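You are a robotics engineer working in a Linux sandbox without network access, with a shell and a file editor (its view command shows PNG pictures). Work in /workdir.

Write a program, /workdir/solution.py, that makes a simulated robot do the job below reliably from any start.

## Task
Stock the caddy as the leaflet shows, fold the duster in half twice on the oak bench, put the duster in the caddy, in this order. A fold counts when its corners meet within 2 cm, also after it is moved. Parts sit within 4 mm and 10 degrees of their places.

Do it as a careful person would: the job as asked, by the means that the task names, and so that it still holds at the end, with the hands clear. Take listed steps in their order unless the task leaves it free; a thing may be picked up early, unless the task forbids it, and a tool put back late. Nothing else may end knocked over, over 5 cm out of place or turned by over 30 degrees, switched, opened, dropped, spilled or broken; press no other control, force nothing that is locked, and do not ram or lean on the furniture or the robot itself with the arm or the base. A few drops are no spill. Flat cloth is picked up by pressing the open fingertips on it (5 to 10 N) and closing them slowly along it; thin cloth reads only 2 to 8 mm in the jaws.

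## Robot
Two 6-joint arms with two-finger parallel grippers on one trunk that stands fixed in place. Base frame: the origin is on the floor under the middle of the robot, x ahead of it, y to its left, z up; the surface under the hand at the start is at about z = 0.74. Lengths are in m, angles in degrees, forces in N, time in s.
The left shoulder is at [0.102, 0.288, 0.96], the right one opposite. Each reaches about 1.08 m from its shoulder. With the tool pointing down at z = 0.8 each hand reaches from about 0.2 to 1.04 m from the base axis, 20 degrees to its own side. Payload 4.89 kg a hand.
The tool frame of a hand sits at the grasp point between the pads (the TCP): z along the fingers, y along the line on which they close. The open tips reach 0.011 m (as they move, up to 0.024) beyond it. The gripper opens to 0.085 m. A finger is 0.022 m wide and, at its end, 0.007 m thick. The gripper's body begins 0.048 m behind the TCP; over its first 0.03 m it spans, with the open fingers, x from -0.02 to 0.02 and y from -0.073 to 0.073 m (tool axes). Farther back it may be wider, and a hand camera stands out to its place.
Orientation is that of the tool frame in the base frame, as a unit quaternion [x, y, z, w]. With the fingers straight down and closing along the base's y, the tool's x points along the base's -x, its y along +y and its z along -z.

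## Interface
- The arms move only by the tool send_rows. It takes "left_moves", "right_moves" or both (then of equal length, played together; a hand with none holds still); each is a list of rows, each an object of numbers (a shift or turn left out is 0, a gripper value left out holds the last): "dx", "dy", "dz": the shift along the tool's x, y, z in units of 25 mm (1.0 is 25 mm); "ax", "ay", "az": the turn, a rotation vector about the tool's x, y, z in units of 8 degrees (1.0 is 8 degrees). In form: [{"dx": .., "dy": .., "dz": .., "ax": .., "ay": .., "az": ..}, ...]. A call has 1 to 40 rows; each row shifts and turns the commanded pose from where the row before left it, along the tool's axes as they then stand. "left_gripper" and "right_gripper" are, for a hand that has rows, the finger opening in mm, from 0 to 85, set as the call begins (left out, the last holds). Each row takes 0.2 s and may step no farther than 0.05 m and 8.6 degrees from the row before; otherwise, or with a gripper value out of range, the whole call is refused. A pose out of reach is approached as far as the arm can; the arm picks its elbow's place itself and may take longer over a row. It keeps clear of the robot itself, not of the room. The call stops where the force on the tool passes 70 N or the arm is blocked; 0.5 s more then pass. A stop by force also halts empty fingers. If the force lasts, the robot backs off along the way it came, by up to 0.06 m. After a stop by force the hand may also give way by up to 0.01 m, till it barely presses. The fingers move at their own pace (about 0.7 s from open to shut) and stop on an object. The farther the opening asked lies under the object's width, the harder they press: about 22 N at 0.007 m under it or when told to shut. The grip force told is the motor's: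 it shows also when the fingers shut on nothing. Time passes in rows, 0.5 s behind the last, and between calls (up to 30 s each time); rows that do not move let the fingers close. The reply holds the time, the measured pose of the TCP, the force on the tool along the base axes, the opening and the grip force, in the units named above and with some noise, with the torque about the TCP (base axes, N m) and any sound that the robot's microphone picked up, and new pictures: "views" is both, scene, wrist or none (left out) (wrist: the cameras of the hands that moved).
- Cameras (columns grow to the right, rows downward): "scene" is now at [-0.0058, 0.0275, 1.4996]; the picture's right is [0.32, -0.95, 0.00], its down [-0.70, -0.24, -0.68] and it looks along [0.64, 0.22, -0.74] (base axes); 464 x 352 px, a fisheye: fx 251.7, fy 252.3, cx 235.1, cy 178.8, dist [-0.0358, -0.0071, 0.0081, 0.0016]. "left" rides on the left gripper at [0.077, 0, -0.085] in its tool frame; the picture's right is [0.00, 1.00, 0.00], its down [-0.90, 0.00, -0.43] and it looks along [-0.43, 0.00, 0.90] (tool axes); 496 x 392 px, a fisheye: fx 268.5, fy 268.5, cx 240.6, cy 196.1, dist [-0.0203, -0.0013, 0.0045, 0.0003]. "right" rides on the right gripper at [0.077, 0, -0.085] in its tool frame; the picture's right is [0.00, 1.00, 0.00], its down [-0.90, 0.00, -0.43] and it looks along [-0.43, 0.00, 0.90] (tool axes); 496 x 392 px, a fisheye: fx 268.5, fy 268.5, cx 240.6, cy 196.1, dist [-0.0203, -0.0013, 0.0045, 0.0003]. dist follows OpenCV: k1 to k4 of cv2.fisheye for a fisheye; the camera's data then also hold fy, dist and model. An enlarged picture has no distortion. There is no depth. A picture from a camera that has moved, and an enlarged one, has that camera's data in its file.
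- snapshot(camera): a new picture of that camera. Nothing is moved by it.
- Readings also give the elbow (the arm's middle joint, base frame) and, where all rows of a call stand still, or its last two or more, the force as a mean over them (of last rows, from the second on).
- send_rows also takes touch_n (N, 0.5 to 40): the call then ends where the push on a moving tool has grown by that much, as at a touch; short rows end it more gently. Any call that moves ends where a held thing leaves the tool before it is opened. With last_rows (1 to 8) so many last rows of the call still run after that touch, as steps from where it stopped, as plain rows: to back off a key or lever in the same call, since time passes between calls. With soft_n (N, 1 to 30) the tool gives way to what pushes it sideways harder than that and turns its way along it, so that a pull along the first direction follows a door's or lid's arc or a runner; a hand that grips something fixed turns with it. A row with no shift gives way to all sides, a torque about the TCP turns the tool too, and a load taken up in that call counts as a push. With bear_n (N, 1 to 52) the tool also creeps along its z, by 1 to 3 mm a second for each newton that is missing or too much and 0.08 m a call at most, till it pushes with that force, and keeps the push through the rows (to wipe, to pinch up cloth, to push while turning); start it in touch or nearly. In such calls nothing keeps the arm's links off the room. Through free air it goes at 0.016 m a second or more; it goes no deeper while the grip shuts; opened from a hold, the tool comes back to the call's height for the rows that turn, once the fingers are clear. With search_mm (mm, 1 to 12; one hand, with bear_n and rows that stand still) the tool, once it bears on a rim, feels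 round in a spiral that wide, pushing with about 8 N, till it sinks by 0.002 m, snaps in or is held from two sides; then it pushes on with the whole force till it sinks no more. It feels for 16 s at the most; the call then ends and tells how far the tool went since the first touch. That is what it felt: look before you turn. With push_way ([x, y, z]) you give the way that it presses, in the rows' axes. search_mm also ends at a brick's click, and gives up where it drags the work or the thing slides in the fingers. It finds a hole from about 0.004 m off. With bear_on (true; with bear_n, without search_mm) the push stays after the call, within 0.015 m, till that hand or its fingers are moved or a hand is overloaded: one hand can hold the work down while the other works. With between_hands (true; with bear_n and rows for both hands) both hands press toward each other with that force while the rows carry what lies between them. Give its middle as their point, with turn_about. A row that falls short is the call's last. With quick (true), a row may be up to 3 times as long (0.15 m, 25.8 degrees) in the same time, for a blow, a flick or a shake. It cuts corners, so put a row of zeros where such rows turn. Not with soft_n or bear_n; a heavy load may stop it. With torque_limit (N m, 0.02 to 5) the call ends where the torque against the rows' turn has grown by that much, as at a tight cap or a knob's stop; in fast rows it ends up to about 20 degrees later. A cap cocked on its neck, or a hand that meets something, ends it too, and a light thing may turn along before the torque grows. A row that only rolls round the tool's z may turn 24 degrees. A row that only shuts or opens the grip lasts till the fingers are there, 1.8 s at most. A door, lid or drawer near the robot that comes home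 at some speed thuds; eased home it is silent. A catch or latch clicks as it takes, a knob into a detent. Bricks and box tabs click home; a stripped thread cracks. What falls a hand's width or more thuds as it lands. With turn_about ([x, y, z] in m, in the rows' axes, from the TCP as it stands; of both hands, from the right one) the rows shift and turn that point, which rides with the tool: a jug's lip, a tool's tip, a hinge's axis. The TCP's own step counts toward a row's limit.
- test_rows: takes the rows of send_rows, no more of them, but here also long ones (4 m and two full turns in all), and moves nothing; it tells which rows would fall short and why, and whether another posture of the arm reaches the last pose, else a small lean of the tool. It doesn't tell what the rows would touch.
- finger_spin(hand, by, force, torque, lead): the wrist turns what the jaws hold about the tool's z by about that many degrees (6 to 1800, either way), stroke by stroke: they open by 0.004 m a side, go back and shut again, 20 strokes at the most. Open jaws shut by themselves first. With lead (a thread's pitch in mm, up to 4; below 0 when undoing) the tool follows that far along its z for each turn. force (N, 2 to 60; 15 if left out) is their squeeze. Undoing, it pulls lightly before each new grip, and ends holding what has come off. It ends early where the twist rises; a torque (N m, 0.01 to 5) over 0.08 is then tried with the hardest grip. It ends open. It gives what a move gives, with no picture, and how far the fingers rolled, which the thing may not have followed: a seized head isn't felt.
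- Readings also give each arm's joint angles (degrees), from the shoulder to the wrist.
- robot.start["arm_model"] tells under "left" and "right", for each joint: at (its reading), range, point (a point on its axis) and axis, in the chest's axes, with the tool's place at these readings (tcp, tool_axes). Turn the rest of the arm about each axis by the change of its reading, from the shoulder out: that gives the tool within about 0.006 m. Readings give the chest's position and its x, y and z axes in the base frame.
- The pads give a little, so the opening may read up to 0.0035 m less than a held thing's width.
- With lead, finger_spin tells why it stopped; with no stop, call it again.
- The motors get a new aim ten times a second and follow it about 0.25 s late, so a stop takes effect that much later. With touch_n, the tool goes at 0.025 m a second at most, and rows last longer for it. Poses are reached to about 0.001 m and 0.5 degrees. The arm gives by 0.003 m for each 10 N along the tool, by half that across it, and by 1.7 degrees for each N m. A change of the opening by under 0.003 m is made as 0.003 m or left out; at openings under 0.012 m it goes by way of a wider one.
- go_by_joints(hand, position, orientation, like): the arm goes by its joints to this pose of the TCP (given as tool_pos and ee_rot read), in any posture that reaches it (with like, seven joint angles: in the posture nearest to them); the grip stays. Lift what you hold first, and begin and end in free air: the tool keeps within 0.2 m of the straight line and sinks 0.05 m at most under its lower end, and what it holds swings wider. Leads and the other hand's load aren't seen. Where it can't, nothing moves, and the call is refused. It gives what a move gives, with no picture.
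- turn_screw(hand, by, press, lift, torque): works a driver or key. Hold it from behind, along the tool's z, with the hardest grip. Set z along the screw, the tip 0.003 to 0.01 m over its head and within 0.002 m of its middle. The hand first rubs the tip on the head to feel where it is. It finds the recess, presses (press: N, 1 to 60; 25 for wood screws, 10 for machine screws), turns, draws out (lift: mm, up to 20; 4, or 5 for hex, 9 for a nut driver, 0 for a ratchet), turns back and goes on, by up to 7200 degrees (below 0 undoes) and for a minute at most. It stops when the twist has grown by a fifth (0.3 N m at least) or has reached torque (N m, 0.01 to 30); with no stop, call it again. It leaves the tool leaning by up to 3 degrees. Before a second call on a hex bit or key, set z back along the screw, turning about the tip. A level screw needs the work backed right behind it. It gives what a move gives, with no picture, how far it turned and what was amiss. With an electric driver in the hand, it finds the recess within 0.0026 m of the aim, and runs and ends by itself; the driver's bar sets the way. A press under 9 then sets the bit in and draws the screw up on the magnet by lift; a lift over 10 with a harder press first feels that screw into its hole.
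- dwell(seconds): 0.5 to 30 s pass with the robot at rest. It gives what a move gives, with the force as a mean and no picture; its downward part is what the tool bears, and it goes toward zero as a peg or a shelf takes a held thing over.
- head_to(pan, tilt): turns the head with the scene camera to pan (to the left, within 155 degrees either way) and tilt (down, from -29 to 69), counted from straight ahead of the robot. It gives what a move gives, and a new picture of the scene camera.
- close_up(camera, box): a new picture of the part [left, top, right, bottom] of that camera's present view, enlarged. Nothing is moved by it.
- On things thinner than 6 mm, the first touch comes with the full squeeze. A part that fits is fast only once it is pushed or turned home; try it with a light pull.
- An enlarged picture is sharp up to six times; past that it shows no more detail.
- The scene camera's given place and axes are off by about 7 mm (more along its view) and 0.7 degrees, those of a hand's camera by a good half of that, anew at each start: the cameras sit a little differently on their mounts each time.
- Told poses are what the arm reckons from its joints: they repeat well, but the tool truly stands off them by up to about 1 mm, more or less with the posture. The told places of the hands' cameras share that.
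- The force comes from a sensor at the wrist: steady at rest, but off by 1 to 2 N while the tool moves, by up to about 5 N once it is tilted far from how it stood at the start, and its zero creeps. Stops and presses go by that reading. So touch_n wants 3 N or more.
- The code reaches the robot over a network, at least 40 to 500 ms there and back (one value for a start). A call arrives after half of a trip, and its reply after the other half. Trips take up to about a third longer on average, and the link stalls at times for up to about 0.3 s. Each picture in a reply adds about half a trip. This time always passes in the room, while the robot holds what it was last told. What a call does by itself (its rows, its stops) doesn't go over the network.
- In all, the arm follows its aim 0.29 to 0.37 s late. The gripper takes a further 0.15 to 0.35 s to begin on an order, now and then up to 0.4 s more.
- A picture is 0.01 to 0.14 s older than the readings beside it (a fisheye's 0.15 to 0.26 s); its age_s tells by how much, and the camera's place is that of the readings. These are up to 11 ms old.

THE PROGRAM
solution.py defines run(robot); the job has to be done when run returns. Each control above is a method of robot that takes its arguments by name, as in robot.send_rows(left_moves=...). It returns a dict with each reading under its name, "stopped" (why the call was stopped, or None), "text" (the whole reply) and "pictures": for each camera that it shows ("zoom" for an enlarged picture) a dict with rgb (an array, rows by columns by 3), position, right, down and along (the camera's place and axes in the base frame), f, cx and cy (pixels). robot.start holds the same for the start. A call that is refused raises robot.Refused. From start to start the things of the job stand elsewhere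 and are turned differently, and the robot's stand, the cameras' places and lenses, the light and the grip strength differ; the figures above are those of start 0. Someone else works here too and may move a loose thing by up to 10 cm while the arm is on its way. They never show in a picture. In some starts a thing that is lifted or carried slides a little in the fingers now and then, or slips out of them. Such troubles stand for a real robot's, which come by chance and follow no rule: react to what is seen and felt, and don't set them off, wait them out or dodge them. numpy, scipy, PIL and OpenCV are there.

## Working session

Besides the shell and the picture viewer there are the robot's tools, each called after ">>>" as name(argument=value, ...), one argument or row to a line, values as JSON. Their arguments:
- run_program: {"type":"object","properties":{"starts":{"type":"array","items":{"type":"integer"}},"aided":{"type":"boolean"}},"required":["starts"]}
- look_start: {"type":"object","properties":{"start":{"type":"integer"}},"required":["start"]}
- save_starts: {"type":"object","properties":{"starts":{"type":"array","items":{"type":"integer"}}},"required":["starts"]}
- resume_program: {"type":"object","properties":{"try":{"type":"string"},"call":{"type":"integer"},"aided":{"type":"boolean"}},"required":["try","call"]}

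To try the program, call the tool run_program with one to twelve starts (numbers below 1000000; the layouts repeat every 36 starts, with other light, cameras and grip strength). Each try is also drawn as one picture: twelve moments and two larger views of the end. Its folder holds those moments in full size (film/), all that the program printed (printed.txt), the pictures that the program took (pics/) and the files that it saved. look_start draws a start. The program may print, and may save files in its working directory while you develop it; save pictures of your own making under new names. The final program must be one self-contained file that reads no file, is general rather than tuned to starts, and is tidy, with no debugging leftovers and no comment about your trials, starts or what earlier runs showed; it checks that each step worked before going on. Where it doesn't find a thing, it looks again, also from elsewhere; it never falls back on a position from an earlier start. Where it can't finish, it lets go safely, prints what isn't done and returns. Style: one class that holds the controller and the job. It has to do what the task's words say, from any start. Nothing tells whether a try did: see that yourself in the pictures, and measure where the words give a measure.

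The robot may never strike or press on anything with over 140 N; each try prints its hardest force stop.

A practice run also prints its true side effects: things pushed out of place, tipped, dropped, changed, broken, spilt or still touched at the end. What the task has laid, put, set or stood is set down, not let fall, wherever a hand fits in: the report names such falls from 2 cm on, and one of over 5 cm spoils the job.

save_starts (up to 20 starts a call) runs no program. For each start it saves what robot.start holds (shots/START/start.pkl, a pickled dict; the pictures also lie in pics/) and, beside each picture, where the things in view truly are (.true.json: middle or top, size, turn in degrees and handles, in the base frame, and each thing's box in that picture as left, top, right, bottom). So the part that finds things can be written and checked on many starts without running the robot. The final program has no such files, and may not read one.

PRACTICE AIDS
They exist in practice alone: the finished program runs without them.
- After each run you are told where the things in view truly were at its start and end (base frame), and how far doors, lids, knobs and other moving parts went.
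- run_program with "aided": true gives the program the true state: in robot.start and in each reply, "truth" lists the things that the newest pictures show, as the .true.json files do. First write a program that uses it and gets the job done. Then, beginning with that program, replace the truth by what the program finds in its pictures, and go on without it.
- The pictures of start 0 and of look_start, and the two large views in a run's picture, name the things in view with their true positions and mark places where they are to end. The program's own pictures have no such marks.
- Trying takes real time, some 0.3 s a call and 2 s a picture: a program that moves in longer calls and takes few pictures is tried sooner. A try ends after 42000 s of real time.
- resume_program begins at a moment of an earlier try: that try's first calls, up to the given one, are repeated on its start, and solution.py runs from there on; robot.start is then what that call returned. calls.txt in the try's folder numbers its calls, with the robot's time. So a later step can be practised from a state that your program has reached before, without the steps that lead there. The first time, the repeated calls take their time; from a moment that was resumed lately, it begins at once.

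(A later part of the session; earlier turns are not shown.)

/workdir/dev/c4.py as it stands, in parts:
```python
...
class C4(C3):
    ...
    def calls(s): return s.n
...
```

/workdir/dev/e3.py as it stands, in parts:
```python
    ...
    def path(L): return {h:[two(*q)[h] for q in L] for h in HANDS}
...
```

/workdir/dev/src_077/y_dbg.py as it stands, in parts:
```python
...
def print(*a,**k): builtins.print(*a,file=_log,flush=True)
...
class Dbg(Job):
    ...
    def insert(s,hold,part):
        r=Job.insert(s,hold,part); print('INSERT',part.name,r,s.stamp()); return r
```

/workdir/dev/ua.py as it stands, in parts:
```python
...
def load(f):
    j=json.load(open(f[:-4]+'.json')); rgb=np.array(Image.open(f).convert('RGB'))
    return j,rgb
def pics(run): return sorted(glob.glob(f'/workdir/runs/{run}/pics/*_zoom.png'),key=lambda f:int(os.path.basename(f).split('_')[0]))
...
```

```bash
cd /workdir && cat > dev/ua8.py <<'E'
# carries in the stocking phase of unaided runs: length, where each ended, whether a hole was looked at
import sys; sys.path.insert(0,'dev')
from ua import *
tiles=[]
for run in sorted(os.path.basename(d) for d in glob.glob('runs/079_start*')):
    P=pics(run); J=[json.load(open(f[:-4]+'.json')) for f in P]
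    T=[float(l.split()[1]) for l in open(f'runs/{run}/calls.txt') if 'close_up' in l]
    eps=[]; i=13
    while i<len(J)-2:
        if J[i]['f']>900 and J[i]['position'][2]>1.1 and J[i+1]['position'][2]<1.03:
            k=i+1
            while k+1<len(J) and J[k+1]['position'][2]<1.03: k+=1
            hole=any(650<J[n]['f']<900 for n in range(i+2,k+1))
            eps.append((i+1,k,hole)); i=k
        i+=1
    last=max(n for n,e in enumerate(eps) if e[2] and T[e[1]]<1100)
    eps=eps[:last+1]
    print(run,len(eps),' '.join(f"{T[a]:.0f}s:{b-a}{'H' if h else ''}@{J[b]['position'][1]:+.2f}" for a,b,h in eps))
E
python3 dev/ua8.py
```

```text
079_start324 10 68s:8@+0.14 114s:15@+0.05 171s:13H@-0.22 226s:12@+0.14 278s:16H@-0.27 345s:12@+0.14 397s:10@-0.15 449s:9H@-0.19 495s:12@+0.14 547s:18H@-0.37
079_start325 7 68s:12@+0.04 118s:14H@-0.18 180s:25H@-0.23 253s:13@+0.04 304s:17H@-0.42 363s:12@+0.04 412s:19H@-0.34
079_start326 7 76s:21H@-0.26 144s:11@+0.05 195s:14H@-0.19 276s:8@+0.08 325s:16H@-0.37 383s:11@+0.05 433s:17H@-0.29
079_start327 12 77s:19@+0.03 156s:7@-0.09 202s:8H@-0.21 252s:17@-0.00 323s:3@-0.06 363s:10H@-0.26 424s:7@+0.13 479s:9@-0.05 532s:12@+0.14 599s:20H@-0.19 676s:10@+0.21 728s:20H@-0.37
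079_start328 8 71s:13@+0.09 125s:11H@-0.17 176s:15@+0.09 234s:13H@-0.22 290s:11@+0.09 340s:14H@-0.14 398s:13@+0.09 452s:16H@-0.19
079_start329 8 66s:7@+0.16 107s:15H@-0.26 165s:5@+0.23 206s:20H@-0.19 270s:10@+0.16 316s:19H@-0.37 379s:10@+0.16 425s:21H@-0.28
079_start330 11 72s:11@+0.11 123s:3@+0.03 158s:16H@-0.19 221s:14@+0.13 284s:7@+0.01 327s:17H@-0.24 400s:7@+0.11 443s:19H@-0.42 510s:6@+0.11 551s:29@+0.03 637s:21H@-0.34
079_start331 10 70s:13@+0.02 124s:5@-0.21 167s:8H@-0.26 215s:13@+0.02 269s:3@-0.04 303s:14H@-0.19 361s:12@+0.02 412s:15H@-0.37 472s:14@+0.02 528s:17H@-0.29
079_start332 9 66s:11@+0.25 112s:15H@-0.17 168s:6@+0.26 210s:18H@-0.22 272s:7@+0.30 315s:8@+0.14 366s:19H@-0.26 426s:8@+0.25 467s:21H@-0.32
079_start333 9 78s:14@-0.01 136s:7@-0.14 179s:11H@-0.18 231s:14@-0.03 291s:13H@-0.23 354s:10@-0.01 404s:7@-0.14 448s:15H@-0.42 514s:27H@-0.34
079_start334 9 75s:11@+0.05 130s:13H@-0.18 190s:12@+0.05 248s:16H@-0.23 318s:9@+0.09 372s:8@-0.05 420s:17H@-0.29 489s:11@+0.05 544s:19H@-0.33
079_start335 8 68s:7@+0.11 108s:15H@-0.18 163s:9@+0.11 208s:17H@-0.23 268s:10@+0.11 313s:19H@-0.42 375s:7@+0.11 415s:21H@-0.34
```

```bash
cd /workdir && python3 - <<'E'
import sys; sys.path.insert(0,'dev')
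from ua import *
cases={324:[114,397],327:[156,323,479],330:[123,284,551],331:[124,269],332:[272],333:[136,404],334:[372]}
tiles=[]
for s,ts in cases.items():
    run=f'079_start{s}'; P=pics(run); J=[json.load(open(f[:-4]+'.json')) for f in P]
    T=np.array([float(l.split()[1]) for l in open(f'runs/{run}/calls.txt') if 'close_up' in l])
    for t in ts:
        i=int(np.argmin(abs(T-t))); k=i
        while J[k+1]['position'][2]<1.03: k+=1
        m=k+1
        while J[m]['f']<900: m+=1
        row=[]
        for n in (k,m):
            im=cv2.resize(load(P[n])[1],(200,200),interpolation=cv2.INTER_AREA).copy()
            cv2.putText(im,f'{s} {T[n]:.0f}s',(3,14),0,0.5,(255,255,255),2); cv2.putText(im,f'{s} {T[n]:.0f}s',(3,14),0,0.5,(0,0,0),1)
            row.append(im)
        tiles.append(np.hstack(row))
while len(tiles)%3: tiles.append(np.zeros_like(tiles[0]))
Image.fromarray(np.vstack([np.hstack(tiles[i:i+3]) for i in range(0,len(tiles),3)])).save('/tmp/slips079.png')
E
```

```text
(no output)
```

View /tmp/slips079.png

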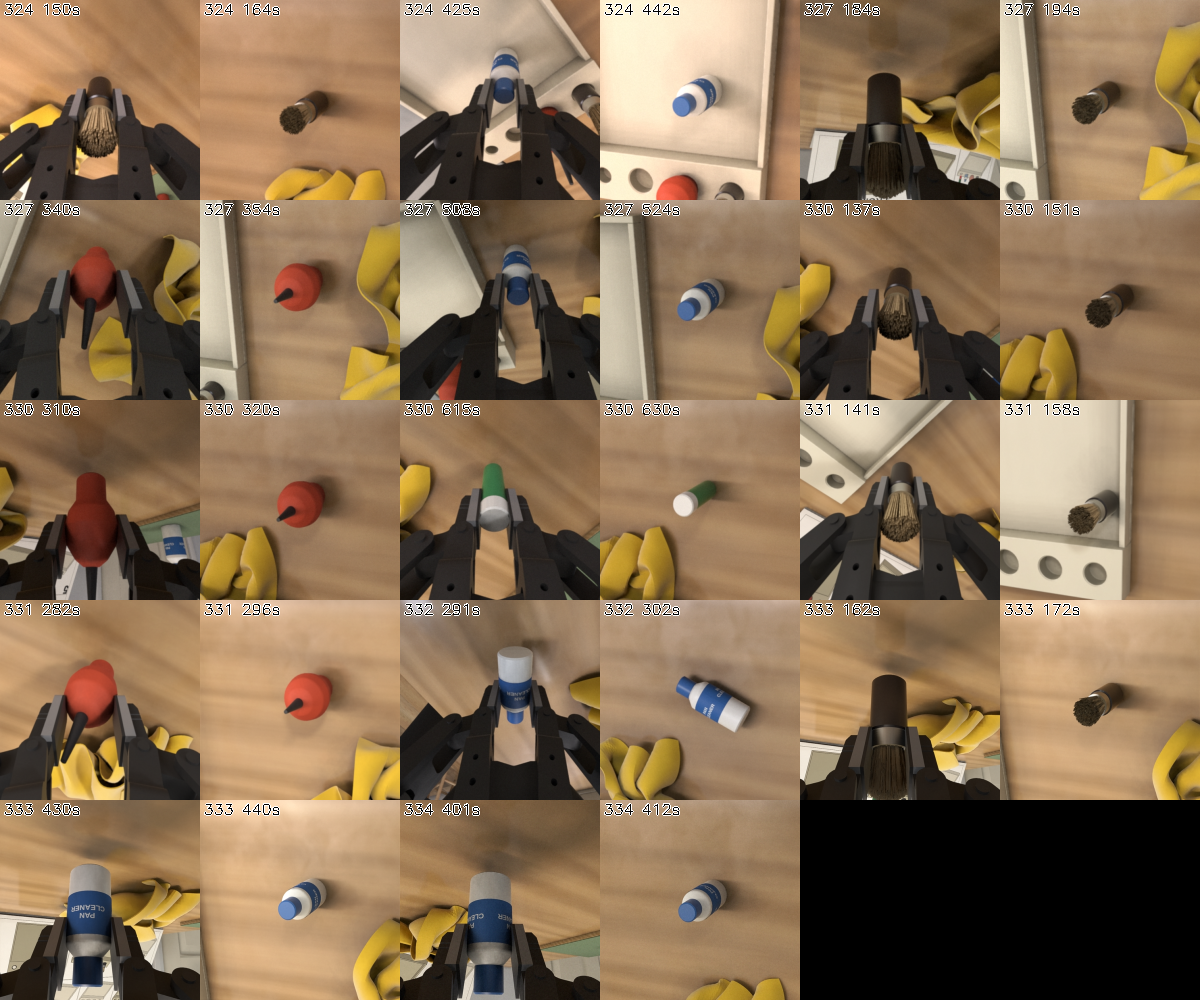

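```bash
cd /workdir && cmp solution.py runs/079_start335/solution.py && python3 -c "import ast;ast.parse(open('solution.py').read());print('final file is the one that ran')"
```

```text
final file is the one that ran
```

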